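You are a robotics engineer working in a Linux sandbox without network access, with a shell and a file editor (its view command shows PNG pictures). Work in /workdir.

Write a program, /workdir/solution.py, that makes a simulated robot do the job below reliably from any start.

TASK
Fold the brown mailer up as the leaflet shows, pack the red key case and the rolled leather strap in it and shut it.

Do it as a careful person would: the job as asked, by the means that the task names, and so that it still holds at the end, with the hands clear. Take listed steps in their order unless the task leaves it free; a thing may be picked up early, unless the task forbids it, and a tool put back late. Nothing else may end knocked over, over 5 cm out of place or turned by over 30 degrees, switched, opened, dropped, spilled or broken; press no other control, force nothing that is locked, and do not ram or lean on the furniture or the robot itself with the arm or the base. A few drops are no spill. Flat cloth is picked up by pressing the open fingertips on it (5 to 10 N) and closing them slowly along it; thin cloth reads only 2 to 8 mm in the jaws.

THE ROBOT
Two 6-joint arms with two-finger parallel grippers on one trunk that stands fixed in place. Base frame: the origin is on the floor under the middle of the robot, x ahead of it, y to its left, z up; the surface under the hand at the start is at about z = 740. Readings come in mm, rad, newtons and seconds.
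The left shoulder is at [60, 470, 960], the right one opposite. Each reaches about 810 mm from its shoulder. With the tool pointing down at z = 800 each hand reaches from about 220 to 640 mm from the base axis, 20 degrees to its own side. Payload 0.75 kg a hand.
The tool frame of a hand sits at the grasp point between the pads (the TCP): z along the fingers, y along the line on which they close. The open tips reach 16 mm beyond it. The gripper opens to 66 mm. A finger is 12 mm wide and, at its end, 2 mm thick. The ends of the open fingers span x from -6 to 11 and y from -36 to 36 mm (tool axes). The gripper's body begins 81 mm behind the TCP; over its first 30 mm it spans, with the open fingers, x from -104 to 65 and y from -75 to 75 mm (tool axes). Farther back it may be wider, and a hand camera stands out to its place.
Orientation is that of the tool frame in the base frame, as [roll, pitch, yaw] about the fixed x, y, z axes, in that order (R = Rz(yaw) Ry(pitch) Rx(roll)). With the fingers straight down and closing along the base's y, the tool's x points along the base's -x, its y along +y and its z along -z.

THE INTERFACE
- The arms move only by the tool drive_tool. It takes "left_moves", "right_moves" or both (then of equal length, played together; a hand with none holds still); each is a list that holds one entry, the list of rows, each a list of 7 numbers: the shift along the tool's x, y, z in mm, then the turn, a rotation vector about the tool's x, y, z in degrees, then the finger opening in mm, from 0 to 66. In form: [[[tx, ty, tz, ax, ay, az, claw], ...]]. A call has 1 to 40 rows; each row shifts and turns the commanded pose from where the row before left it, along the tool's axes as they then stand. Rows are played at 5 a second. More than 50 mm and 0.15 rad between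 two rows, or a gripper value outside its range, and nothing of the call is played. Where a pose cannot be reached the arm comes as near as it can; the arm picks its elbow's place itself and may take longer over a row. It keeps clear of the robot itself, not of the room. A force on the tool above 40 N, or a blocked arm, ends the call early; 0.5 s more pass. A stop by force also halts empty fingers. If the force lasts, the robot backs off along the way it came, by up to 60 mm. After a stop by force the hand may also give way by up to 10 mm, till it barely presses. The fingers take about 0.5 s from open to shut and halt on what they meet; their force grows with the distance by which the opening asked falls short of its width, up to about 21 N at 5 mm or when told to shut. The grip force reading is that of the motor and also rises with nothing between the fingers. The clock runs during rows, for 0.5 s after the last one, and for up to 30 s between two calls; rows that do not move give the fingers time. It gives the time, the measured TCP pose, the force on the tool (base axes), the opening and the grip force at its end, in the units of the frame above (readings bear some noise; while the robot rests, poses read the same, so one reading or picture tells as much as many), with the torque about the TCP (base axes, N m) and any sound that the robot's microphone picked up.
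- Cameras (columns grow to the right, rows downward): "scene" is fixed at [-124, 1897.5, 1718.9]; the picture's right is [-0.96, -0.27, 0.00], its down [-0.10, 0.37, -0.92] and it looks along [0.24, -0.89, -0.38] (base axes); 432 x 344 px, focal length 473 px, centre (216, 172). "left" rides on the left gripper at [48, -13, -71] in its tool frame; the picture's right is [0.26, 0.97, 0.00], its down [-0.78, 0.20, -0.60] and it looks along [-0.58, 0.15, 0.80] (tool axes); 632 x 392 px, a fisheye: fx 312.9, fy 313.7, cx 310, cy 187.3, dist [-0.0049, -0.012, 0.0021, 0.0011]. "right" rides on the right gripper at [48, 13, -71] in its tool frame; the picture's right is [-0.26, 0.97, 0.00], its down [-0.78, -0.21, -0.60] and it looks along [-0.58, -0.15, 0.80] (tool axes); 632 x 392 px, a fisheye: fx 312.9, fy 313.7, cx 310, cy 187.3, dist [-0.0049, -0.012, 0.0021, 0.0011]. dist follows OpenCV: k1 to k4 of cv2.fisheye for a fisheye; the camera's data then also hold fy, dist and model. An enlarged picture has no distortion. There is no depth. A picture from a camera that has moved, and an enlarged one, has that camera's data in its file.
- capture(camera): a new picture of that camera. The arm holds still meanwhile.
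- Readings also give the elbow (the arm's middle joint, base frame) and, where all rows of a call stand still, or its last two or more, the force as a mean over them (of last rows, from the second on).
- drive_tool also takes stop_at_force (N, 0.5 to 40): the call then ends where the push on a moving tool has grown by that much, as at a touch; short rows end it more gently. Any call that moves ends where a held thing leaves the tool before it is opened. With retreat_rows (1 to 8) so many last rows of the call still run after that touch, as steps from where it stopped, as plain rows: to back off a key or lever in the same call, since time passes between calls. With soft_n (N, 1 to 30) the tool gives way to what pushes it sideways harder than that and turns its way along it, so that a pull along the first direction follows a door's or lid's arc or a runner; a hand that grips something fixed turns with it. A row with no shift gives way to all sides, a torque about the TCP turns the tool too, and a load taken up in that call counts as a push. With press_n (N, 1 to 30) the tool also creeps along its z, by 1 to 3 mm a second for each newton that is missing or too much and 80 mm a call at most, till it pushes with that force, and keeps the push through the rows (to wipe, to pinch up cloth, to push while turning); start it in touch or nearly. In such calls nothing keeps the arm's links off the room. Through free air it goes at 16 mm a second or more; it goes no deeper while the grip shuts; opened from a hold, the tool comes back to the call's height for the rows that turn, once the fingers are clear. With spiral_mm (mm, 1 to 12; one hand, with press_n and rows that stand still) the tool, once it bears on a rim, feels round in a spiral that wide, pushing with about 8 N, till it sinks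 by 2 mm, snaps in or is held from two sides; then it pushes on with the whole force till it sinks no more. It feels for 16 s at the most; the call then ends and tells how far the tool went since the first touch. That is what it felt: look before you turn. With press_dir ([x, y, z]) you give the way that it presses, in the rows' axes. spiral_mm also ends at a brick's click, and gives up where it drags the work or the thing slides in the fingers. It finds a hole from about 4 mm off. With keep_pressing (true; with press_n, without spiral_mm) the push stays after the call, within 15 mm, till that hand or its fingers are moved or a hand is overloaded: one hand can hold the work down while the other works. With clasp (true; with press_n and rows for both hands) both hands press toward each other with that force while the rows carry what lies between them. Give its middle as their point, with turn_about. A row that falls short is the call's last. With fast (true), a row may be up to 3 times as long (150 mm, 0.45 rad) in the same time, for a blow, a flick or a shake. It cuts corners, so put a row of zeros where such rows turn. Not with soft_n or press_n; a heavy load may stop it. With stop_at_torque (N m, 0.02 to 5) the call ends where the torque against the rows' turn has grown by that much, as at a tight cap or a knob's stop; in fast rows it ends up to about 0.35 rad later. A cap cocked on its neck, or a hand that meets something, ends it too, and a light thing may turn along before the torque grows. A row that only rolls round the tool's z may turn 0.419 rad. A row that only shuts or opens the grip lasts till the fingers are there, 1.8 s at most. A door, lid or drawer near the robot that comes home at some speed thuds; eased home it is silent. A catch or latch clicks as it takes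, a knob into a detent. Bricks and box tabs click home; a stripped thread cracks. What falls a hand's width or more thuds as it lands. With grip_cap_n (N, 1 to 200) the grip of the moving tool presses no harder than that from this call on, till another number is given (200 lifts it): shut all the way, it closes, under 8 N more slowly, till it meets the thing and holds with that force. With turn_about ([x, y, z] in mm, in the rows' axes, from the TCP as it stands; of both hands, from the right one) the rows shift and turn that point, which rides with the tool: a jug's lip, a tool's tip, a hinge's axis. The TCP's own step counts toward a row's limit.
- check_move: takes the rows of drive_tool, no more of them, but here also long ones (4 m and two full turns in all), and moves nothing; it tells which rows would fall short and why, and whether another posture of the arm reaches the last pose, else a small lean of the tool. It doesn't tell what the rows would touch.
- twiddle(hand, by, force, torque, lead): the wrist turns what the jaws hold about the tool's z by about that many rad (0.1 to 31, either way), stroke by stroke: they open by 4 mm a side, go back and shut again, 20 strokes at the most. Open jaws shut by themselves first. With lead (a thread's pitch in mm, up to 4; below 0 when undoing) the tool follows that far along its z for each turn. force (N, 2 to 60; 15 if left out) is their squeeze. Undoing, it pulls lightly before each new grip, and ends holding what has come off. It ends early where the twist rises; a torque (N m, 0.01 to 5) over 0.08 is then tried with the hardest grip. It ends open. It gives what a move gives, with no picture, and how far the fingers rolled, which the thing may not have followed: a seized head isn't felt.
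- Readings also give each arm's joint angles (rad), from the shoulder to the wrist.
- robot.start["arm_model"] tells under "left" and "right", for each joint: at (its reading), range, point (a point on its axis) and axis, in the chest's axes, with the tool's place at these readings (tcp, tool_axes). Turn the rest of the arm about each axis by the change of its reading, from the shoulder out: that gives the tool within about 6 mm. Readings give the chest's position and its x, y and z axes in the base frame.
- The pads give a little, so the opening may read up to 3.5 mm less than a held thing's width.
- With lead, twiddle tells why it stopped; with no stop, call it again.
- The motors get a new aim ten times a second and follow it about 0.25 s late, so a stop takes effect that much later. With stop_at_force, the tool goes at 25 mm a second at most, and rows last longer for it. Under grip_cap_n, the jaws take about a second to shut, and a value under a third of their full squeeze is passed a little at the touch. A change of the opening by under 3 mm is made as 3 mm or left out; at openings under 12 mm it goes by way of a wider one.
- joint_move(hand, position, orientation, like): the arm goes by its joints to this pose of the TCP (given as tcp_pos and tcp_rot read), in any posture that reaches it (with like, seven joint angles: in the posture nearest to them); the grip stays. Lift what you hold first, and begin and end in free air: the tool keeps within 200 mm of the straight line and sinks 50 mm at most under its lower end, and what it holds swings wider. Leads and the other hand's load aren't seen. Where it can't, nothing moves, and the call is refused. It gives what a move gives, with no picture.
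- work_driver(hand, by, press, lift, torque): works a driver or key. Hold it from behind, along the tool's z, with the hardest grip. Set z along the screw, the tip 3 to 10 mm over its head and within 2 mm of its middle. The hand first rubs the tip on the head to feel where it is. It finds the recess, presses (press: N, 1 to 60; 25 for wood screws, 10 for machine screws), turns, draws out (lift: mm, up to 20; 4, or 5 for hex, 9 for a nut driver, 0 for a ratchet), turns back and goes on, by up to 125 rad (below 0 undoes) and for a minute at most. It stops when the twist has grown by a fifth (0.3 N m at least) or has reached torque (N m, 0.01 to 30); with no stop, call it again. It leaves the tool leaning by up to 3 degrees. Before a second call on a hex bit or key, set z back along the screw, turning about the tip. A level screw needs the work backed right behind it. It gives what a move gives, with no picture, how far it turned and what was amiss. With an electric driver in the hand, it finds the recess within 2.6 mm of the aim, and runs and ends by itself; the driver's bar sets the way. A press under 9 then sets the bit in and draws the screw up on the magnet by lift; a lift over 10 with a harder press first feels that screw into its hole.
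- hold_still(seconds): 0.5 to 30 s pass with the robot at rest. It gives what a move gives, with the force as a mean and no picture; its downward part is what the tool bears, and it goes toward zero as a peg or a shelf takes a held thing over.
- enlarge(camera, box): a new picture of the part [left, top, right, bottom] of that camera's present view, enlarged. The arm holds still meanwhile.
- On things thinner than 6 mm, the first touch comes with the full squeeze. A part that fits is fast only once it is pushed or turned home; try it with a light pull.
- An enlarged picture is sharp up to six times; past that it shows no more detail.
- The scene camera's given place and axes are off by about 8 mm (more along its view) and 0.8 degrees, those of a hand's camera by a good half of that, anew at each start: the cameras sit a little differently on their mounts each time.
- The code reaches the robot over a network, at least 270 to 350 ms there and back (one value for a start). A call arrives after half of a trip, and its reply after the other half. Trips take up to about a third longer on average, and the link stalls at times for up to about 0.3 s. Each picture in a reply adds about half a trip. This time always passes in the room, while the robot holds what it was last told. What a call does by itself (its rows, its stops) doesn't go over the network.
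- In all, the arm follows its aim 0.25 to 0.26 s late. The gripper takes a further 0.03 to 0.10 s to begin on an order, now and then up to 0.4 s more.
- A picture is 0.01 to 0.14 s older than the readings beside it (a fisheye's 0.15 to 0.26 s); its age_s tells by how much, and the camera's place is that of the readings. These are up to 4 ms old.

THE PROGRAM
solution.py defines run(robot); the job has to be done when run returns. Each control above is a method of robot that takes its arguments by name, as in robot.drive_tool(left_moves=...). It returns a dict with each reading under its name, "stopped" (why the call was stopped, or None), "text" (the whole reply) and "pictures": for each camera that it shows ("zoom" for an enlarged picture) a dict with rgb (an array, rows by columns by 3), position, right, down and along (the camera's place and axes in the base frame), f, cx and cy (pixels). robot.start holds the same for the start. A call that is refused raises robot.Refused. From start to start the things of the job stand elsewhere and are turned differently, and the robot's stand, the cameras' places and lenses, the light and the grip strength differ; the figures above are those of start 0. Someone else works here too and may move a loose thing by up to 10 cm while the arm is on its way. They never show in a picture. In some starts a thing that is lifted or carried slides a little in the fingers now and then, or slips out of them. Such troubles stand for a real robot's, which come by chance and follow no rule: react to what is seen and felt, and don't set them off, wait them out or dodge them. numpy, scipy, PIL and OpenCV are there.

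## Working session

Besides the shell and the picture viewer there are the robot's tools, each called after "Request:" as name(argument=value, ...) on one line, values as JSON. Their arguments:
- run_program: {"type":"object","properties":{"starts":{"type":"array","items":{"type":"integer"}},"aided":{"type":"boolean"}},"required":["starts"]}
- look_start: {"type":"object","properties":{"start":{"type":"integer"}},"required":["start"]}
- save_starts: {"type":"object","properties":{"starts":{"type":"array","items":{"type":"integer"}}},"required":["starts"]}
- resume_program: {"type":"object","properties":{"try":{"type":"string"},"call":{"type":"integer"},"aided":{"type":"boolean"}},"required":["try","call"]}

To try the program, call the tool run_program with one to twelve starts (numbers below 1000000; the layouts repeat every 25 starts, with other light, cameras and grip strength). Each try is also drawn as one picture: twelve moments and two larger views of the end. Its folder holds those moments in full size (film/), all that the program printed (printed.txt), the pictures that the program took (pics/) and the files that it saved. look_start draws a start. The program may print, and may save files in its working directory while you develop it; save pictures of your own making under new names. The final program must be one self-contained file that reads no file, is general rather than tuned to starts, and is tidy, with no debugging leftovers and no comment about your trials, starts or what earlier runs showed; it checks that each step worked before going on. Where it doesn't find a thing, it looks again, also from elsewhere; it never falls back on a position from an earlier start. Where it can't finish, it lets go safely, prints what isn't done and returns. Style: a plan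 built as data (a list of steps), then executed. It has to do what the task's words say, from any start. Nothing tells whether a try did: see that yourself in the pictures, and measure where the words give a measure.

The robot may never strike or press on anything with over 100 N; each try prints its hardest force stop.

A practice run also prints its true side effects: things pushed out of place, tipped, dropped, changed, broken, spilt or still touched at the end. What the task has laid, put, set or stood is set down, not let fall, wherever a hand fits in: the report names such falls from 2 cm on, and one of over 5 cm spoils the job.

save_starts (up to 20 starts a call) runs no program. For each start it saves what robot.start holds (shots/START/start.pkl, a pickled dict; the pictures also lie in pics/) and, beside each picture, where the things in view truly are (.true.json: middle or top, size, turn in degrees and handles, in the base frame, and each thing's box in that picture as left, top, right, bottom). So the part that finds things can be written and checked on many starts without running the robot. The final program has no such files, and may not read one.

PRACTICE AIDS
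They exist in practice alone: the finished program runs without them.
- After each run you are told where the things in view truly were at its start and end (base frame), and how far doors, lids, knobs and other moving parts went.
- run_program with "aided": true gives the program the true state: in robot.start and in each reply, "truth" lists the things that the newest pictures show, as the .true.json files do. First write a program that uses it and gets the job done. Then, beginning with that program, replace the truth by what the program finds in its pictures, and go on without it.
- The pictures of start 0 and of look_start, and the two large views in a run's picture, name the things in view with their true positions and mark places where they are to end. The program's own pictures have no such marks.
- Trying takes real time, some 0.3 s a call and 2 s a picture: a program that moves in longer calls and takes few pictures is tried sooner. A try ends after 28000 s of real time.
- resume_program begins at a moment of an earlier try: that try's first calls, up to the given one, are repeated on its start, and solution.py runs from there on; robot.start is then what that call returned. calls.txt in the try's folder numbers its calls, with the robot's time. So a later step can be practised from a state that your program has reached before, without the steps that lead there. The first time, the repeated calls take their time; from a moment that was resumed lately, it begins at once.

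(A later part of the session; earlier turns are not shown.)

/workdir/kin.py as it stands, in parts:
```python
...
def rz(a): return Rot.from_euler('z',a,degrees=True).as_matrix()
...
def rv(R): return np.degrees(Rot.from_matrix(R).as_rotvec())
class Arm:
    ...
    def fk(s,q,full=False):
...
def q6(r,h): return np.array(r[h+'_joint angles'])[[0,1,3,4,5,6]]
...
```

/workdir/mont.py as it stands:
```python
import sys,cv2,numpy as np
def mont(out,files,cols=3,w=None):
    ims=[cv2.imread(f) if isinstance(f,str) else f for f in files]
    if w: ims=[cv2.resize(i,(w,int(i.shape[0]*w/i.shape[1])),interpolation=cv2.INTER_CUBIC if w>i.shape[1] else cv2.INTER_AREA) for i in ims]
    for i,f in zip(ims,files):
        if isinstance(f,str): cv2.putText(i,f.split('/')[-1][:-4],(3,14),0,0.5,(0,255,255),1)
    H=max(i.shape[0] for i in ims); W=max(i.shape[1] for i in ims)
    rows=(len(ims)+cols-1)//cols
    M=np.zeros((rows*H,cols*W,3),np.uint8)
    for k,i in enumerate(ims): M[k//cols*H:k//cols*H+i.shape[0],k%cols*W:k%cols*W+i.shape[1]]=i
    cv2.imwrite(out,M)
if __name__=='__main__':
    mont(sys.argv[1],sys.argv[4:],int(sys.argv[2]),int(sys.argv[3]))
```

```bash
cd /workdir; cat > vis0.py <<'E'
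import cv2
from scipy.optimize import least_squares
HALF=[(-106,0),(-107.5,5.5),(-111.5,9.5),(-117,11),(-117,86),(-115.5,86),(-113,110),(-99.5,135),(-61,135),(-57.5,132),None,(-55.3,135),(-55.3,152.5),(-51,152.5),(-48.5,219.8),(-39,219.8),None,(-18,219.8),(18,219.8),None,(39,219.8),(48.5,219.8),(51,152.5),(55.3,152.5),(55.3,135),None,(57.5,132),(61,135),(99.5,135),(113,110),(115,92),None,(123,92),(126,98),(137,112),(150,123),(165,131.5),(197,131.5),(215.5,78),(222.5,78),(222.5,72.5),(259,72.5),(266.7,71),(273.1,66.6),(277.5,60.2),(279,52.5),(279,0)]
def edge_pts(step=5):
    P=[];N=[]
    for a,b in zip(HALF[:-1],HALF[1:]):
        if a is None or b is None: continue
        a=np.array(a,float);b=np.array(b,float);L=np.linalg.norm(b-a);n=max(1,int(L/step));t=(b-a)/L
        for k in range(n):
            p=a+(b-a)*(k+.5)/n; nn=np.array([-t[1],t[0]])
            for s in(1,-1): P.append([p[0],s*p[1],3]);N.append([nn[0],s*nn[1],0])
    return np.array(P),np.array(N)
def project(c,X):
    if c.get('model')=='fisheye':
        r=np.hypot(X[...,0],X[...,1])+1e-9; th=np.arctan2(r,X[...,2]); k=c['dist']; t2=th*th
        s=th*(1+t2*(k[0]+t2*(k[1]+t2*(k[2]+t2*k[3]))))/r
    else: s=1/np.maximum(X[...,2],1e-3)
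    return np.stack([c['cx']+c['f']*X[...,0]*s,c['cy']+c.get('fy',c['f'])*X[...,1]*s],-1)
def campose(c): return np.array(c['position'],float),Rot.from_matrix(np.array([c['right'],c['down'],c['along']]).T).as_matrix()
def samp(im,q): return cv2.remap(im,q[...,0].astype('f4'),q[...,1].astype('f4'),cv2.INTER_LINEAR,borderValue=np.nan)
def feats(c):
    im=cv2.GaussianBlur(c['rgb'].astype('f4'),(0,0),0.7)
    g=(im[...,0]-im[...,2]); lum=im.mean(-1)
    dark=cv2.dilate((cv2.morphologyEx((lum<62).astype('u1'),cv2.MORPH_OPEN,np.ones((5,5)))),np.ones((5,5)))>0
    gn=g/(lum+10); 
    g[dark]=np.nan; gn[dark]=np.nan
    return g,gn
def fit_flat(c,box,cp=None,cR=None,coarse=True):
    """box: (pos,R) ; returns camera pose in base frame"""
    g,gn=feats(c)
    if cp is None: cp,cR=campose(c)
    P,N=edge_pts(); P=P@box[1].T+box[0]; N=N@box[1].T
    if coarse:
        best=(-1e9,)
        m=np.nan_to_num(np.clip((gn-0.1)*6,-1,1))
        for a in np.arange(-8,8.1,1):
          for b in np.arange(-8,8.1,1):
            for z in (-4,0,4):
                R=cR@Rot.from_rotvec([a,b,z],degrees=True).as_matrix()
                s=np.nansum(samp(m,project(c,(P-4*N-cp)@R)[None])-samp(m,project(c,(P+4*N-cp)@R)[None]))
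                if s>best[0]: best=(s,R)
        cR=best[1]
    for rad in (14,10,6,4,3,3):
        q=project(c,(P-cp)@cR); n=project(c,(P+N-cp)@cR)-q
        T=np.cross(N,[0,0,1]); t=project(c,(P+T-cp)@cR)-q; nn=np.stack([-t[:,1],t[:,0]],1); nn*=np.sign((nn*n).sum(1))[:,None]; nn/=np.linalg.norm(nn,axis=1)[:,None]
        o=np.arange(-rad-1,rad+1.1,0.5); pr=samp(g,q[:,None]+o[None,:,None]*nn[:,None])
        d=pr[:,:-4]-pr[:,4:]; o=o[2:-2]; ok=~np.isnan(d).any(1); d=np.nan_to_num(d)
        k=d.argmax(1); w=np.clip(d-0.6*d.max(1)[:,None],0,None)*(abs(o[None]-o[k][:,None])<2.1); off=(w*o).sum(1)/(w.sum(1)+1e-9)
        ok&=d.max(1)>10
        tgt=q+off[:,None]*nn
        def f(x): return ((project(c,(P[ok]-cp-x[:3])@(cR@Rot.from_rotvec(x[3:]/300).as_matrix()))-tgt[ok])*nn[ok]).sum(1)
        if ok.sum()<20: return None
        r=least_squares(f,np.zeros(6),loss='cauchy',f_scale=max(.6,rad/6)); cp=cp+r.x[:3]; cR=cR@Rot.from_rotvec(r.x[3:]/300).as_matrix()
    res=np.full(len(P),np.nan); res[ok]=r.fun
    return cp,cR,res,project(c,(P-cp)@cR)
E
cat > t4.py <<'E'
exec(open('kin.py').read()); exec(open('vis0.py').read())
import pickle
from mont import mont
ims=[];out={}
for run,box in (('006_start0',([321,-48,740],rz(1.0))),('006_start11',([332,-81,740],rz(3.7)))):
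    st,log=pickle.load(open(f'runs/{run}/log.pkl','rb')); out[run]=[]
    for h,cmd,r,c in log:
        f=fit_flat(c,box)
        if f is None: print('none'); continue
        cp,cR,res,q=f; p0,R0=campose(c); tp=np.array(r[h+'_tcp_pos']); tR=Rot.from_euler('xyz',r[h+'_tcp_rot']).as_matrix()
        D=cR@R0.T; e=cp+D@(tp-p0)-tp
        n=np.isfinite(res).sum(); 
        print(h[0],'n',n,'med %.2f'%np.nanmedian(abs(res)),'tcp err',e.round(1),'rot',rv(D).round(1),'intool',(tR.T@e).round(1),(tR.T@rv(D)).round(1),'q',q6(r,h))
        out[run].append((h,cmd,r,cp,cR,p0,R0,res))
        im=c['rgb'][...,::-1].copy()
        for a,b in zip(q,res): cv2.circle(im,tuple(int(x) for x in a),1,(0,255,0) if abs(b)<1 else (0,0,255) if np.isfinite(b) else (255,0,0),-1)
        ims.append(im)
mont('pics/m.png',ims[::5],4,470)
pickle.dump(out,open('pnp.pkl','wb'))
E
time python3 t4.py
```

```text
r n 98 med 0.12 tcp err [-8.7  9.7 -0.1] rot [ 5.5  1.4 -3. ] intool [ 9.8  8.2 -2.4] [-4.4  2.2  4.2] q [ 1.11  0.82  1.21 -0.28  1.06  1.4 ]
r n 93 med 0.13 tcp err [  6.4 -13.4  -5.8] rot [-1.4  1.5 -6.2] intool [ -8.  -12.9  -4.9] [ 2.3 -3.8  4.8] q [ 0.83  0.62  1.9   2.04  0.41 -0.96]
r n 118 med 0.18 tcp err [-6.1  8.2  1.2] rot [ 5.6 -0.  -3. ] intool [ 9.9  2.1 -1.5] [-4.1  3.7  3.1] q [ 0.86  0.93  0.75 -0.04  1.46  1.59]
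r n 156 med 0.22 tcp err [-2.1 13.3  3.8] rot [ 4.8  0.2 -4.9] intool [-11.4   7.9  -1.8] [-1.6 -4.5  5. ] q [ 1.06  0.41  1.83  0.08  0.77 -0.1 ]
r n 104 med 0.21 tcp err [-3.8  8.   0.5] rot [ 4.8 -0.9 -3.6] intool [ 3.   8.3 -0.1] [-5.2 -1.3  3. ] q [0.73 1.   0.75 0.08 1.5  0.63]
r n 102 med 0.23 tcp err [-1.8  9.5  4. ] rot [ 5.3 -0.5 -4. ] intool [-9.2  3.8 -3.4] [-0.3 -4.4  5. ] q [ 0.84  0.53  1.64 -0.14  0.77 -0.36]
r n 165 med 0.17 tcp err [-7.8  9.6  0.8] rot [ 5.6  1.  -2.6] intool [ 9.   8.2 -2.3] [-4.9  1.9  3.3] q [ 1.07  0.77  0.98 -0.15  1.35  1.26]
r n 151 med 0.20 tcp err [6.3 6.2 4.6] rot [ 3.7 -1.6 -5.8] intool [-8.6 -4.5 -2.2] [ 2.5 -4.3  5. ] q [ 0.81  0.44  1.92  0.4   0.57 -0.84]
r n 147 med 0.11 tcp err [-7.5 11.3  2.2] rot [ 5.2  0.8 -3.3] intool [11.8  6.9 -1.5] [-4.5  3.   3. ] q [1.03 0.74 0.99 0.06 1.43 1.48]
r n 157 med 0.17 tcp err [-3.3 12.2  1.5] rot [ 5.  -0.3 -4.5] intool [-9.4  8.5 -1. ] [-1.8 -4.6  4.6] q [ 0.96  0.42  1.76  0.01  0.91 -0.14]
r n 147 med 0.20 tcp err [-5.1 11.9  0.1] rot [ 4.9 -0.2 -3.9] intool [-1.1 12.9 -0.4] [-4.7 -2.5  3.3] q [0.92 0.58 1.31 0.05 1.38 0.41]
r n 140 med 0.17 tcp err [4.8 5.2 5.3] rot [ 3.8 -1.6 -5.8] intool [-8.3 -0.6 -3. ] [ 0.9 -4.8  5.1] q [ 0.73  0.36  1.92  0.37  0.62 -0.53]
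r n 118 med 0.20 tcp err [-4.2 10.  -0. ] rot [ 5.2 -0.4 -3.4] intool [-6.1  9.  -0.5] [-2.8 -4.5  3.2] q [ 0.9   1.    0.77 -0.01  1.46 -0.09]
r n 115 med 0.16 tcp err [0.3 4.2 9.7] rot [ 5.4  0.4 -3.7] intool [ 1.4  9.1 -5.2] [-4.2 -0.   5. ] q [0.96 0.44 1.96 0.01 0.06 1.47]
l n 143 med 0.14 tcp err [  0.2 -10.    4.6] rot [-1.8 -2.  -1.3] intool [-7.5 -5.7 -5.8] [-0.8 -2.6  1.2] q [1.1  0.89 0.89 0.02 1.51 0.15]
l n 127 med 0.15 tcp err [-6.2 -7.9  7.5] rot [-1.1 -1.7 -1.8] intool [-10.4  -0.3  -7.1] [-1.9 -0.6  1.8] q [ 0.92  0.7   1.25 -0.05  0.94 -1.08]
l n 93 med 0.21 tcp err [-2.4 -8.4  9.6] rot [-1.3 -2.3 -1.6] intool [-7.5 -7.4 -7.6] [-0.4 -2.5  1.8] q [ 1.    0.99  0.84 -0.05  0.99  0.17]
l n 82 med 0.12 tcp err [-1.7 -2.4  8.3] rot [-0.8 -2.9 -2. ] intool [ 2.3 -3.7 -7.7] [ 2.6 -1.   2.3] q [ 0.98  0.76  1.4  -0.14  0.65  1.74]
l n 116 med 0.20 tcp err [ 1.1 -9.1  5.6] rot [-1.4 -2.1 -1.6] intool [-7.1 -5.  -6.3] [-0.9 -2.4  1.5] q [0.91 0.79 1.14 0.01 1.31 0.03]
l n 100 med 0.15 tcp err [ 1.3 -5.8  7.6] rot [-1.3 -2.7 -1. ] intool [-3.4 -6.9 -5.9] [ 0.6 -2.7  1.7] q [1.01 0.99 0.81 0.15 1.12 0.68]
l n 154 med 0.18 tcp err [ 0.3 -7.6  7.5] rot [-1.6 -2.3 -1.7] intool [-3.2 -7.2 -7.3] [ 1.2 -2.6  1.5] q [ 1.18  0.9   0.9  -0.12  1.28  0.96]
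l n 105 med 0.15 tcp err [2.5 0.9 2.2] rot [-0.  -3.1 -0. ] intool [-2.2 -0.3 -2.6] [-0.9 -2.1  2.1] q [ 0.91  0.64  1.64  1.11  0.67 -0.26]
l n 145 med 0.24 tcp err [ 2.7 -3.9  4.9] rot [-1.5 -2.7 -1.3] intool [-1.2 -4.4 -5.1] [ 1.9 -2.2  1.5] q [1.11 0.79 1.02 0.11 1.36 1.32]
l n 113 med 0.14 tcp err [-6.  -7.4  6.8] rot [-1.3 -1.9 -1.1] intool [-10.4  -1.5  -5.3] [-2.1 -0.5  1.5] q [ 1.    0.9   0.92  0.1   1.14 -1.06]
l n 87 med 0.19 tcp err [-2.7 -8.3 11. ] rot [-1.1 -2.  -2.2] intool [-5.9 -8.3 -9.7] [ 0.4 -2.3  2.2] q [ 0.89  0.65  1.6  -0.16  0.59  0.39]
l n 125 med 0.19 tcp err [-2.1 -8.9  9.2] rot [-1.4 -2.1 -2. ] intool [-7.2 -6.9 -8.3] [-0.2 -2.5  1.9] q [ 0.98  0.51  1.58 -0.13  0.84  0.21]
l n 133 med 0.13 tcp err [-3.1 -9.   9.2] rot [-1.7 -1.9 -2.2] intool [-5.8 -8.8 -8. ] [ 0.6 -2.5  2.1] q [ 1.11  0.49  1.75 -0.2   0.66  0.55]
l n 185 med 0.16 tcp err [-3.9 -3.   9.4] rot [-1.2 -2.4 -1.8] intool [ 3.7 -5.7 -8.1] [ 2.3 -0.6  2.1] q [ 1.29  0.68  1.26 -0.29  0.72  1.89]
r n 102 med 0.13 tcp err [-3.4  3.2  0.2] rot [ 1.5 -1.9 -2.3] intool [ 3.7  2.6 -1.1] [-1.2 -1.6  2.7] q [ 1.06  0.74  1.37 -0.28  0.96  1.37]
r n 94 med 0.17 tcp err [-7.8  0.1 -3.7] rot [ 0.   2.1 -1.4] intool [ 8.1 -3.   0.8] [0.5 0.3 2.4] q [ 0.75  0.59  1.96  2.01  0.47 -1.  ]
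r n 98 med 0.19 tcp err [-2.2  2.8 -0.2] rot [-0.2 -2.3 -3.3] intool [3.5 0.6 0. ] [-1.2 -1.8  3.3] q [ 0.81  0.85  0.92 -0.04  1.38  1.54]
r n 144 med 0.14 tcp err [-2.2  2.2 -1. ] rot [ 0.6 -0.7 -2.8] intool [-0.8  2.9  1.3] [ 0.7 -1.   2.6] q [ 0.99  0.35  1.92  0.09  0.74 -0.17]
r n 154 med 0.14 tcp err [-3.   3.7 -0.6] rot [ 0.4 -2.6 -3.2] intool [ 4.8  0.4 -0.1] [-1.8 -1.5  3.5] q [ 1.07  0.88  0.85 -0.13  1.46  1.9 ]
r n 92 med 0.14 tcp err [-2.7  1.9 -0.4] rot [ 0.5 -1.8 -3.3] intool [2.8 1.9 0.3] [-0.4 -1.9  3.2] q [ 0.91  1.03  0.74 -0.02  1.31  0.93]
r n 137 med 0.20 tcp err [-2.6  2.7 -0.7] rot [-0.1 -2.2 -3.2] intool [3.2 2.  0.7] [-0.5 -2.   3.2] q [ 0.87  0.78  1.1  -0.    1.29  1.12]
r n 147 med 0.17 tcp err [-3.7  3.3 -0.2] rot [ 1.  -0.6 -2.5] intool [4.3 2.5 0.5] [-0.8 -1.2  2.4] q [0.94 0.37 1.98 0.07 0.47 1.06]
r n 117 med 0.19 tcp err [-2.3  1.9 -0.7] rot [-0.1 -1.9 -3.4] intool [0.8 2.9 0.8] [ 0.9 -1.5  3.5] q [0.85 1.   0.8  0.02 1.43 0.26]
r n 114 med 0.16 tcp err [-2.8  0.6 -1.3] rot [-0.5  0.3 -2.8] intool [2.3 1.6 1.4] [ 0.8 -0.4  2.7] q [ 0.49  0.56  1.68  0.53  0.77 -0.47]
r n 110 med 0.18 tcp err [-1.7  2.2  0.2] rot [-0.4 -1.7 -3.1] intool [ 1.   2.6 -0.2] [ 0.8 -1.5  3.1] q [0.67 0.56 1.5  0.02 1.11 0.38]
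r n 141 med 0.16 tcp err [-5.1  4.   0.2] rot [ 1.6 -0.3 -2.3] intool [ 5.8  2.8 -0.1] [-1.2 -0.9  2.3] q [ 1.06  0.47  1.8  -0.14  0.43  1.4 ]
r n 112 med 0.17 tcp err [-3.4  3.2  0. ] rot [ 1.4 -1.7 -2.6] intool [ 3.1  3.4 -0.7] [-0.7 -1.7  2.8] q [ 1.02  0.79  1.26 -0.21  0.98  1.04]
r n 123 med 0.15 tcp err [-1.1  2.8 -0.6] rot [ 0.3 -0.3 -2.5] intool [-2.9  0.4  0.9] [ 0.7 -0.   2.5] q [ 0.86  0.46  1.91  0.05  0.65 -1.02]
l n 146 med 0.13 tcp err [1.2 4.6 2.6] rot [0.2 0.  0.9] intool [ 2.4  4.  -2.6] [-0.2  0.2 -0.9] q [ 1.13  0.72  1.13 -0.01  1.26  0.33]
l n 135 med 0.21 tcp err [-1.4  4.9  2.2] rot [0.1 0.2 0.9] intool [ 2.7  3.7 -3.1] [-0.2  0.2 -0.9] q [ 1.05  0.9   0.89 -0.13  1.11  0.64]
l n 88 med 0.21 tcp err [-0.8  4.5  2.8] rot [0.2 0.4 0.7] intool [ 2.1  3.3 -3.7] [-0.2  0.5 -0.7] q [ 0.91  0.73  1.43 -0.16  0.68  0.42]
l n 123 med 0.15 tcp err [0.9 4.3 2.5] rot [0.2 0.1 0.9] intool [ 2.   3.7 -2.9] [-0.3  0.3 -0.9] q [ 1.    0.61  1.41 -0.13  0.9   0.22]
l n 138 med 0.14 tcp err [0.2 4.5 1.9] rot [0.  0.2 0.8] intool [ 2.1  3.6 -2.6] [-0.1  0.2 -0.8] q [ 1.13  0.59  1.57 -0.19  0.73  0.55]
l n 191 med 0.15 tcp err [-4.5  2.9  0.1] rot [-0.2  0.5  0.7] intool [ 2.8  3.8 -2.7] [-0.1  0.1 -0.8] q [ 1.29  0.82  1.02 -0.26  0.82  1.84]
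l n 124 med 0.13 tcp err [-1.7  4.3  2.8] rot [0.2 0.1 1. ] intool [ 2.6  3.4 -3.3] [-0.3  0.2 -1. ] q [ 1.08  0.71  1.23 -0.13  1.08  0.78]
l n 149 med 0.20 tcp err [-3.   3.7  0.3] rot [0.  0.5 0.6] intool [ 2.6  3.3 -2.2] [-0.2  0.2 -0.8] q [ 1.16  0.69  1.35 -0.04  0.67  1.24]
l n 110 med 0.17 tcp err [-0.5  4.3  2.9] rot [0.2 0.2 0.9] intool [ 2.2  3.4 -3.4] [-0.2  0.3 -0.8] q [ 0.99  0.69  1.33 -0.09  0.97  0.48]
l n 137 med 0.19 tcp err [-2.6  4.9  1.6] rot [0.1 0.2 0.7] intool [ 3.   4.3 -2.5] [-0.1  0.1 -0.7] q [1.03 0.72 1.31 0.02 0.93 0.9 ]
l n 135 med 0.25 tcp err [-4.2  3.7  2.1] rot [-0.1 -0.   0.8] intool [ 2.6  4.5 -2.9] [-0.1 -0.  -0.8] q [ 1.18  0.8   1.06 -0.26  1.25  1.49]
l n 113 med 0.11 tcp err [-3.8  2.6  0. ] rot [0.  0.6 0.9] intool [ 3.6  1.9 -2.2] [-0.3  0.2 -1. ] q [ 1.13  0.71  1.53 -0.15  0.36  1.2 ]
l n 149 med 0.24 tcp err [-3.4  5.   2.7] rot [0.  0.1 0.8] intool [ 2.6  5.5 -2.6] [-0.   0.1 -0.8] q [1.14 0.86 0.81 0.03 1.48 1.29]
l n 105 med 0.18 tcp err [2.2 4.1 2.1] rot [0.5 0.3 0.8] intool [ 2.   3.7 -2.8] [-0.1  0.5 -0.8] q [ 0.78  0.78  1.23  0.14  0.99 -0.34]
real	0m7.024s
user	0m6.672s
sys	0m0.371s
```

View /workdir/pics/m.png

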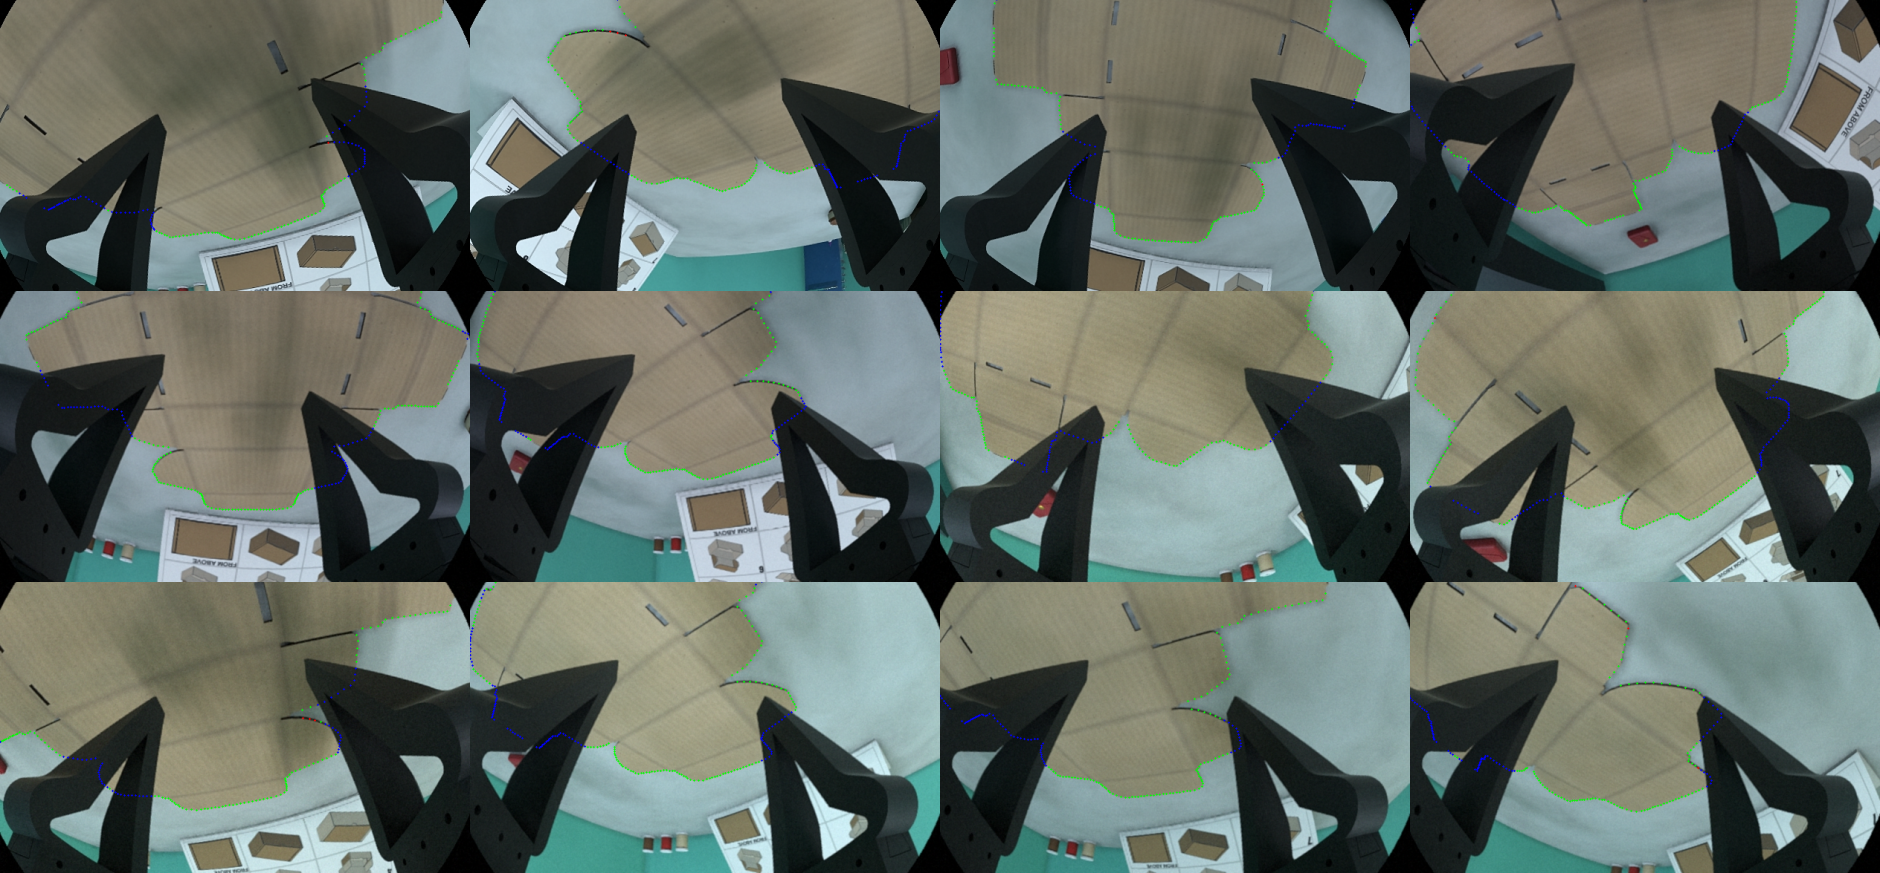

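```bash
cd /workdir; cat > t5.py <<'E'
exec(open('kin.py').read())
from scipy.optimize import least_squares
import pickle
out=pickle.load(open('pnp.pkl','rb'))
for run in out:
    st,log=pickle.load(open(f'runs/{run}/log.pkl','rb'))
    for h in('right','left'):
        A=Arm(st['arm_model'][h]); D=[d for d in out[run] if d[0]==h]
        rows=[]
        for _,cmd,r,cp,cR,p0,R0,res in D:
            tp=np.array(r[h+'_tcp_pos']); tR=Rot.from_euler('xyz',r[h+'_tcp_rot']).as_matrix(); q=q6(r,h)
            p,R,J,P=A.fk(q,True)
            rows.append((q,tp,tR,p,R,J,cp,cR,tR.T@(p0-tp),tR.T@R0,np.r_[r[h+'_ft_force'],np.array(r[h+'_wrist_torque'])*1000],P,cmd))
        print(run,h,'fk vs read',np.abs([r[1]-r[3] for r in rows]).max(0), 'mount spread',np.std([r[8] for r in rows],0),rows[0][8])
        for mode in (0,1,2):
            def f(x):
                o=[]
                for q,tp,tR,p,R,J,cp,cR,mp,mR,F,P,cmd in rows:
                    dq=np.radians(x[:6])
                    if mode>=1:
                        com=tp-R[:,2]*110; g=np.array([np.cross(com-P[i],[0,0,-1])@J[3:,i] for i in range(6)])/300
                        dq=dq+np.radians(x[15:21])*g
                    if mode>=2: dq=dq+np.radians(x[21:27])*np.tanh(J.T@F/np.array([1500,1500,1000,100,100,30]))
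                    p2,R2=A.fk(q+dq); Dl=R2@R.T; p2=tp+p2-p; R2=Dl@tR
                    c=p2+R2@(mp+x[6:9]); C=R2@Rot.from_rotvec(x[9:12],degrees=True).as_matrix()@mR
                    B=rz(x[14]); ct=B@(cp-[330,-60,0])+[330,-60,0]+[x[12],x[13],0]
                    e=rv(C@(B@cR).T); look=cR[:,2]*150
                    o+=[c+C[:,2]*120-ct-B@cR[:,2]*120,e*2.5]
                return np.r_[np.concatenate(o),x[:6]/10,x[6:9]/10,x[9:12]/2,x[12:14]/1,x[14]*3,x[15:]/3]
            s=least_squares(f,np.zeros(27)); e=s.fun[:6*len(rows)].reshape(-1,6)
            print(mode,'rms',np.sqrt((e**2).mean(0))/[1,1,1,2.5,2.5,2.5],'dq',s.x[:6],'mount',s.x[6:12],'box',s.x[12:15],s.x[15:] if mode else '')
        if run.endswith('0'):
          for q,tp,tR,p,R,J,cp,cR,mp,mR,F,P,cmd in rows[:6]:
            e=np.r_[cmd[0]-tp,np.radians(rv(cmd[1]@tR.T))]; print('  dq',np.degrees(np.linalg.solve(J,e)),'tau',J.T@F/1000)
E
python3 t5.py
```

```text
006_start0 right fk vs read [0.45 0.55 0.49] mount spread [0.68 0.47 0.32] [ 47.93  11.61 -71.88]
0 rms [0.74 1.14 0.61 0.16 0.17 0.28] dq [ 0.15 -0.75  0.54  3.25 -3.97  1.54] mount [-0.22 -3.05  3.01  0.03  0.14 -0.08] box [3.67 3.34 1.17] 
1 rms [0.64 1.14 0.61 0.18 0.17 0.24] dq [ 0.15 -1.22 -0.78  3.11 -4.22  1.64] mount [-0.09 -2.94  3.11 -0.1   0.21 -0.07] box [2.89 2.21 1.13] [-0.    0.08  2.1   1.02 -0.17  0.    0.    0.    0.    0.    0.    0.  ]
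2 rms [0.6  1.01 0.45 0.24 0.22 0.19] dq [ 0.14 -1.7  -0.09  2.97 -4.26  1.78] mount [ 0.09 -2.54  3.76 -0.3   0.3  -0.1 ] box [2.72 2.09 1.07] [-0.    0.3   1.39  1.67  2.99  0.   -0.02  0.02 -0.07 -0.03  0.4  -0.09]
  dq [ 0.06 -0.01  0.2   0.35 -0.31  0.15] tau [-0.52  0.48  2.84  0.26  1.95  0.04]
  dq [ 0.04  0.15  0.59  1.72  0.67 -1.19] tau [ 0.19 -1.03 -1.31  0.11  0.08 -0.07]
  dq [-0.12  0.4  -0.34  0.13 -0.03  0.23] tau [-0.06  1.98  3.78  0.1   2.95  0.01]
  dq [ 0.12 -0.91  0.25  0.67 -0.41 -0.16] tau [ 0.15  0.51 -2.63  0.01 -1.6  -0.05]
  dq [ 0.02 -0.46  1.58  0.42 -0.78  0.19] tau [ 0.37  0.2   1.31  0.01  1.22 -0.  ]
  dq [ 0.02 -1.46  0.93  0.26 -0.9  -0.23] tau [ 0.47  0.54 -2.77 -0.08 -1.78 -0.06]
006_start0 left fk vs read [0.52 0.66 0.96] mount spread [0.21 0.14 0.23] [ 48.36 -13.31 -70.74]
0 rms [0.31 0.33 0.52 0.12 0.13 0.09] dq [ 0.84 -0.38  0.53 -1.3  -1.95 -0.63] mount [-3.85 -0.3  -4.65  0.31 -0.6   0.06] box [ 0.86 -0.89 -0.42] 
1 rms [0.31 0.3  0.42 0.13 0.12 0.09] dq [ 0.85 -0.93  0.44 -1.32 -2.08 -0.59] mount [-3.9  -0.26 -3.84  0.3  -0.54  0.08] box [ 0.72 -0.61 -0.42] [ 0.    0.18  0.36 -0.06  0.51  0.    0.    0.    0.    0.    0.    0.  ]
2 rms [0.29 0.32 0.39 0.13 0.12 0.09] dq [ 0.86 -0.95  0.63 -1.34 -2.07 -0.58] mount [-3.9  -0.24 -3.83  0.31 -0.54  0.07] box [ 0.72 -0.61 -0.42] [-0.    0.21  0.16 -0.08  0.66  0.    0.01 -0.06  0.    0.    0.02  0.01]
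  dq [-0.06  0.51 -0.63  0.04  0.17 -0.36] tau [0.07 1.64 3.76 0.1  2.77 0.01]
  dq [ 0.08 -1.45  0.77 -0.02 -0.58  0.01] tau [ 0.08  0.06 -3.47 -0.1  -2.59  0.01]
  dq [ 0.2  -0.17  0.79 -0.41 -0.77  0.17] tau [-0.62  1.28  3.54 -0.08  2.75  0.06]
  dq [ 0.   -1.27  0.41 -0.64 -0.31  0.69] tau [-0.15  0.98 -2.47 -0.02 -1.73  0.06]
  dq [ 0.13  0.09  0.48 -0.13 -0.69 -0.25] tau [-0.36  1.38  3.41 -0.01  2.17  0.06]
  dq [-0.   -0.23  1.09  0.11 -1.26  0.18] tau [ 0.62  1.64  3.67 -0.13  2.85 -0.05]
006_start11 right fk vs read [0.71 0.69 0.72] mount spread [0.4  0.5  0.21] [ 46.93  12.83 -71.14]
0 rms [0.24 0.4  0.39 0.11 0.09 0.09] dq [ 0.83  0.04  0.06 -1.41 -0.79  4.02] mount [ 1.15 -1.09  0.14 -0.41 -0.39  0.17] box [0.69 0.54 0.26] 
1 rms [0.21 0.39 0.41 0.11 0.08 0.08] dq [ 0.82  0.25 -0.45 -1.44 -0.86  4.05] mount [ 1.15 -0.92 -0.11 -0.44 -0.39  0.16] box [0.58 0.42 0.24] [ 0.   -0.15  0.7   0.22 -0.31 -0.01  0.    0.    0.    0.    0.    0.  ]
2 rms [0.21 0.34 0.41 0.12 0.08 0.08] dq [ 0.83  0.29 -0.41 -1.44 -0.89  4.08] mount [ 1.16 -0.89 -0.15 -0.45 -0.38  0.17] box [0.53 0.37 0.22] [-0.   -0.18  0.68  0.17  0.01 -0.01  0.    0.02  0.01 -0.02  0.04  0.03]
006_start11 left fk vs read [0.42 0.6  0.61] mount spread [0.21 0.27 0.21] [ 47.6  -12.92 -70.85]
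0 rms [0.36 0.39 0.31 0.08 0.06 0.11] dq [ 0.18 -0.08 -0.15 -0.3   0.31  0.9 ] mount [ 1.63  4.32 -1.55  0.01  0.31 -0.19] box [ 0.11 -0.07 -0.08] 
1 rms [0.36 0.36 0.29 0.08 0.06 0.11] dq [ 0.18 -0.34 -0.16 -0.32  0.32  0.91] mount [ 1.64  4.27 -1.35  0.02  0.31 -0.19] box [ 0.07 -0.01 -0.07] [-0.    0.11  0.06  0.65 -0.06 -0.01  0.    0.    0.    0.    0.    0.  ]
2 rms [0.34 0.35 0.28 0.09 0.07 0.1 ] dq [ 0.18 -0.25 -0.07 -0.31  0.34  0.91] mount [ 1.67  4.34 -1.5   0.02  0.29 -0.19] box [ 0.07 -0.01 -0.07] [-0.    0.09 -0.09  1.06  0.01 -0.    0.03 -0.01  0.02 -0.03 -0.02 -0.05]
```

```bash
cd /workdir
cat > core.py <<'E'
import cv2
import numpy as np
from scipy.optimize import least_squares
from scipy.spatial.transform import Rotation as Rot

TABLE = 740.0                      # height of the work top
HANDS = ('left', 'right')
SIDE = {'left': 1, 'right': -1}
OTHER = {'left': 'right', 'right': 'left'}
TIP = 16.0                         # the fingertips' reach beyond the TCP


class Trouble(Exception):
    """A step did not work, and could not be put right."""


# ---------------------------------------------------------------- geometry

def rx(deg):
    c, s = np.cos(np.radians(deg)), np.sin(np.radians(deg))
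    return np.array([[1, 0, 0], [0, c, -s], [0, s, c]])


def ry(deg):
    c, s = np.cos(np.radians(deg)), np.sin(np.radians(deg))
    return np.array([[c, 0, s], [0, 1, 0], [-s, 0, c]])


def rz(deg):
    c, s = np.cos(np.radians(deg)), np.sin(np.radians(deg))
    return np.array([[c, -s, 0], [s, c, 0], [0, 0, 1]])


def turn(vec):
    """Rotation matrix of a rotation vector in degrees."""
    return Rot.from_rotvec(vec, degrees=True).as_matrix()


def turn_of(R):
    """Rotation vector in degrees of a rotation matrix."""
    return Rot.from_matrix(R).as_rotvec(degrees=True)


def frame(pos=(0, 0, 0), R=np.eye(3)):
    T = np.eye(4)
    T[:3, :3], T[:3, 3] = R, pos
    return T


def inv(T):
    return frame(-T[:3, :3].T @ T[:3, 3], T[:3, :3].T)


def carry(T, points):
    return np.asarray(points, float) @ T[:3, :3].T + T[:3, 3]


def between(A, B, t):
    return frame(A[:3, 3] + t * (B[:3, 3] - A[:3, 3]), A[:3, :3] @ turn(t * turn_of(A[:3, :3].T @ B[:3, :3])))


def heading(T):
    return np.degrees(np.arctan2(T[1, 0], T[0, 0]))


def wrap(deg, period=360):
    return (deg + period / 2) % period - period / 2


def aim(azimuth, tilt, spin=0):
    """Tool axes: fingers tilted from straight down towards an azimuth; spin 0 has the hand camera underneath."""
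    return rz(azimuth) @ ry(-tilt) @ rz(spin) @ np.diag([-1.0, 1.0, -1.0])


# ---------------------------------------------------------------- the arms

class Arm:
    """One arm: its kinematics, the errors of its readings and the pose that it was last told.

    All poses are those of the point between the fingertips, with the tool's axes."""
    FLANGE = np.array([[0.0, 0, 1], [0, 1, 0], [-1, 0, 0]])

    def __init__(self, hand, start):
        self.hand = hand
        model = start['arm_model'][hand]
        points = np.array(model['point'], float)
        self.shoulder = points[1] + start['chest position']
        self.upper = np.linalg.norm(points[3] - points[1])
        self.fore = np.linalg.norm(points[5] - points[3])
        self.wrist = np.linalg.norm(model['tcp'] - points[5]) + TIP
        self.offsets = np.zeros(6)          # true joint angles less read ones, degrees
        self.mount = np.zeros(6)            # the camera's shift (mm) and turn (degrees) on its mount
        self.told = self.read(start)
        self.joints = self.solve(self.told, np.array([0, 0, 0, 0, 90.0, 0]))
        self.goal = self.told
        self.width = float(start[hand + '_width'])

    def read(self, reply):
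        R = Rot.from_euler('xyz', reply[self.hand + '_tcp_rot']).as_matrix()
        return frame(reply[self.hand + '_tcp_pos'] + TIP * R[:, 2], R)

    def place(self, q):
        """Pose at joint angles: waist, upper arm's lean, forearm's dip, and the wrist's roll, pitch and roll."""
        waist = rz(q[0])
        fore = waist @ ry(q[2])
        R = fore @ rx(q[3]) @ ry(q[4]) @ rx(q[5]) @ self.FLANGE
        return frame(self.shoulder + self.upper * (waist @ ry(q[1]))[:, 2] + self.fore * fore[:, 0]
                     + self.wrist * R[:, 2], R)

    def stretch(self, T):
        return np.linalg.norm(T[:3, 3] - self.wrist * T[:3, 2] - self.shoulder)

    def solve(self, T, near):
        """Joint angles at a pose, in the wrist posture nearest to the given angles."""
        w = T[:3, 3] - self.wrist * T[:3, 2] - self.shoulder
        a, b = self.upper, self.fore
        d = min(np.linalg.norm(w), a + b - 1e-3)
        waist = np.degrees(np.arctan2(w[1], w[0]))
        rise = np.degrees(np.arctan2(w[2], np.hypot(w[0], w[1])))
        lean = 90 - rise - np.degrees(np.arccos((a * a + d * d - b * b) / (2 * a * d)))
        dip = np.degrees(np.arccos((b * b + d * d - a * a) / (2 * b * d))) - rise
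        M = (rz(waist) @ ry(dip)).T @ T[:3, :3] @ self.FLANGE.T
        roll, pitch, spin = np.degrees([np.arctan2(M[1, 0], -M[2, 0]), np.arccos(np.clip(M[0, 0], -1, 1)),
                                        np.arctan2(M[0, 1], M[0, 2])])
        both = [np.array([waist, lean, dip, roll, pitch, spin]),
                np.array([waist, lean, dip, roll + 180, -pitch, spin + 180])]
        for q in both:
            q[3:] = near[3:] + wrap(q[3:] - near[3:])
        return min(both, key=lambda q: np.abs(q - near)[3:].sum())

    def true(self, T):
        """Where the hand truly is when it reads T."""
        return self.place(self.solve(T, self.joints) + self.offsets)

    def rows_to(self, T, width):
        """The row that takes the hand truly to T."""
        self.joints = self.solve(T, self.joints + self.offsets) - self.offsets
        told = self.place(self.joints)
        back = frame((0, 0, -TIP))
        step = inv(self.told @ back) @ told @ back
        self.told, self.goal, self.width = told, T, float(width)
        return [*map(float, step[:3, 3]), *map(float, turn_of(step[:3, :3])), self.width]


class Rig:
    """The robot, driven by true poses."""

    def __init__(self, robot):
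        self.robot = robot
        self.reply = robot.start
        self.arms = {h: Arm(h, robot.start) for h in HANDS}

    def where(self, hand):
        arm = self.arms[hand]
        return arm.true(arm.read(self.reply))

    def follow(self, paths, step=25.0, settle=1):
        """Takes the hands along their paths, lists of (pose, opening) that are played together."""
        rows = {h: [] for h in paths}
        for k in range(max(map(len, paths.values()))):
            legs = {h: (self.arms[h].goal, self.arms[h].width, *path[min(k, len(path) - 1)]) for h, path in paths.items()}
            n = 1
            for A, _, B, _ in legs.values():
                n = max(n, np.linalg.norm(B[:3, 3] - A[:3, 3]) / step,
                        np.linalg.norm(turn_of(A[:3, :3].T @ B[:3, :3])) / min(7.0, step / 2))
            n = int(np.ceil(n - 1e-6))
            for h, (A, w0, B, w1) in legs.items():
                for i in range(1, n + 1):
                    rows[h].append(self.arms[h].rows_to(between(A, B, i / n), w1))
        for h in rows:
            rows[h] += [[0.0] * 6 + [self.arms[h].width]] * settle
        count = len(next(iter(rows.values())))
        for k in range(0, count, 40):
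            self.reply = self.robot.drive_tool(**{h + '_moves': [r[k:k + 40]] for h, r in rows.items()})
            if self.reply['stopped']:
                for h in rows:
                    self.resync(h)
                raise Trouble('the arm was stopped: %s' % self.reply['stopped'])

    def resync(self, hand):
        arm = self.arms[hand]
        arm.told = arm.read(self.reply)
        arm.joints = arm.solve(arm.told, arm.joints)
        arm.goal = arm.true(arm.told)

    def picture(self, hand):
        return View(self.robot.capture(camera=hand)['pictures'][hand], self.arms[hand])

E
cat > t6.py <<'E'
exec(open('core.py').read())
import pickle
np.set_printoptions(precision=4,suppress=True,linewidth=200)
M={'left':[],'right':[]}
for s in range(25):
    st=pickle.load(open(f'shots/{s}/start.pkl','rb'))
    for h in HANDS:
        A=Arm(h,st); c=st['pictures'][h]
        m=st['arm_model'][h]
        T=frame(np.array(m['tcp'])+[0,0,960],np.array(m['tool_axes']).T)
        C=frame(c['position'],np.array([c['right'],c['down'],c['along']]).T)
        M[h].append(inv(A.told@frame((0,0,-16)))@C)
        if s<2: print(h,A.shoulder,A.upper,A.fore,A.wrist,A.joints,np.degrees(m['at']),np.abs(A.place(A.joints)-A.told).max(), c['f'],c['fy'],c['cx'],c['cy'])
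for h in HANDS: print(np.mean(M[h],0),np.std(M[h],0)[:3,3])
E
python3 t6.py
```

```text
left [ 60.1 470.1 960. ] 305.8316693869358 299.9994833328884 215.7274643107452 [-60.4329  26.5227  -7.0959   0.039   97.971  -60.2192] [60.3898 15.3599  0.     67.53    0.     98.0898 60.1503] 2.2737367544323206e-13 312.9 313.7 310.0 187.3
right [  60.1 -469.9  960. ] 305.8830005083643 299.99554996699527 215.72047967096415 [26.6373 20.1853  0.3425 -0.1844 90.3901 26.5436] [26.6597  9.0699  0.     81.2299 -0.1197 90.5399 26.5302] 1.1368683772161603e-13 312.9 313.7 310.0 187.3
left [ 60.2 469.9 960.1] 305.83809442252283 300.032831536817 215.7310691905493 [-56.7003  54.7248 -18.8376  -0.015  109.8511 -56.3807] [ 56.6798  43.5998   0.      27.4699   0.0401 109.95    56.3401] 5.684341886080801e-13 312.9 313.7 310.0 187.3
right [  60.2 -470.1  960.1] 305.8587092106419 300.0056832795006 215.8162656041795 [14.0849 18.6926  3.5782  0.0778 87.111  13.9887] [14.1102  7.6003  0.     85.9402  0.0498 87.2202 13.9498] 5.684341886080802e-14 312.9 313.7 310.0 187.3
[[  0.2564  -0.7757  -0.5767  48.0022]
 [  0.9666   0.2057   0.153  -12.7248]
 [ -0.      -0.5966   0.8025 -70.9339]
 [  0.       0.       0.       1.    ]] [0.6263 0.3204 0.6968]
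[[ -0.2558  -0.7759  -0.5767  48.1087]
 [  0.9667  -0.205   -0.153   12.5955]
 [  0.0005  -0.5966   0.8025 -71.8548]
 [  0.       0.       0.       1.    ]] [0.926  0.9937 0.3136]
```

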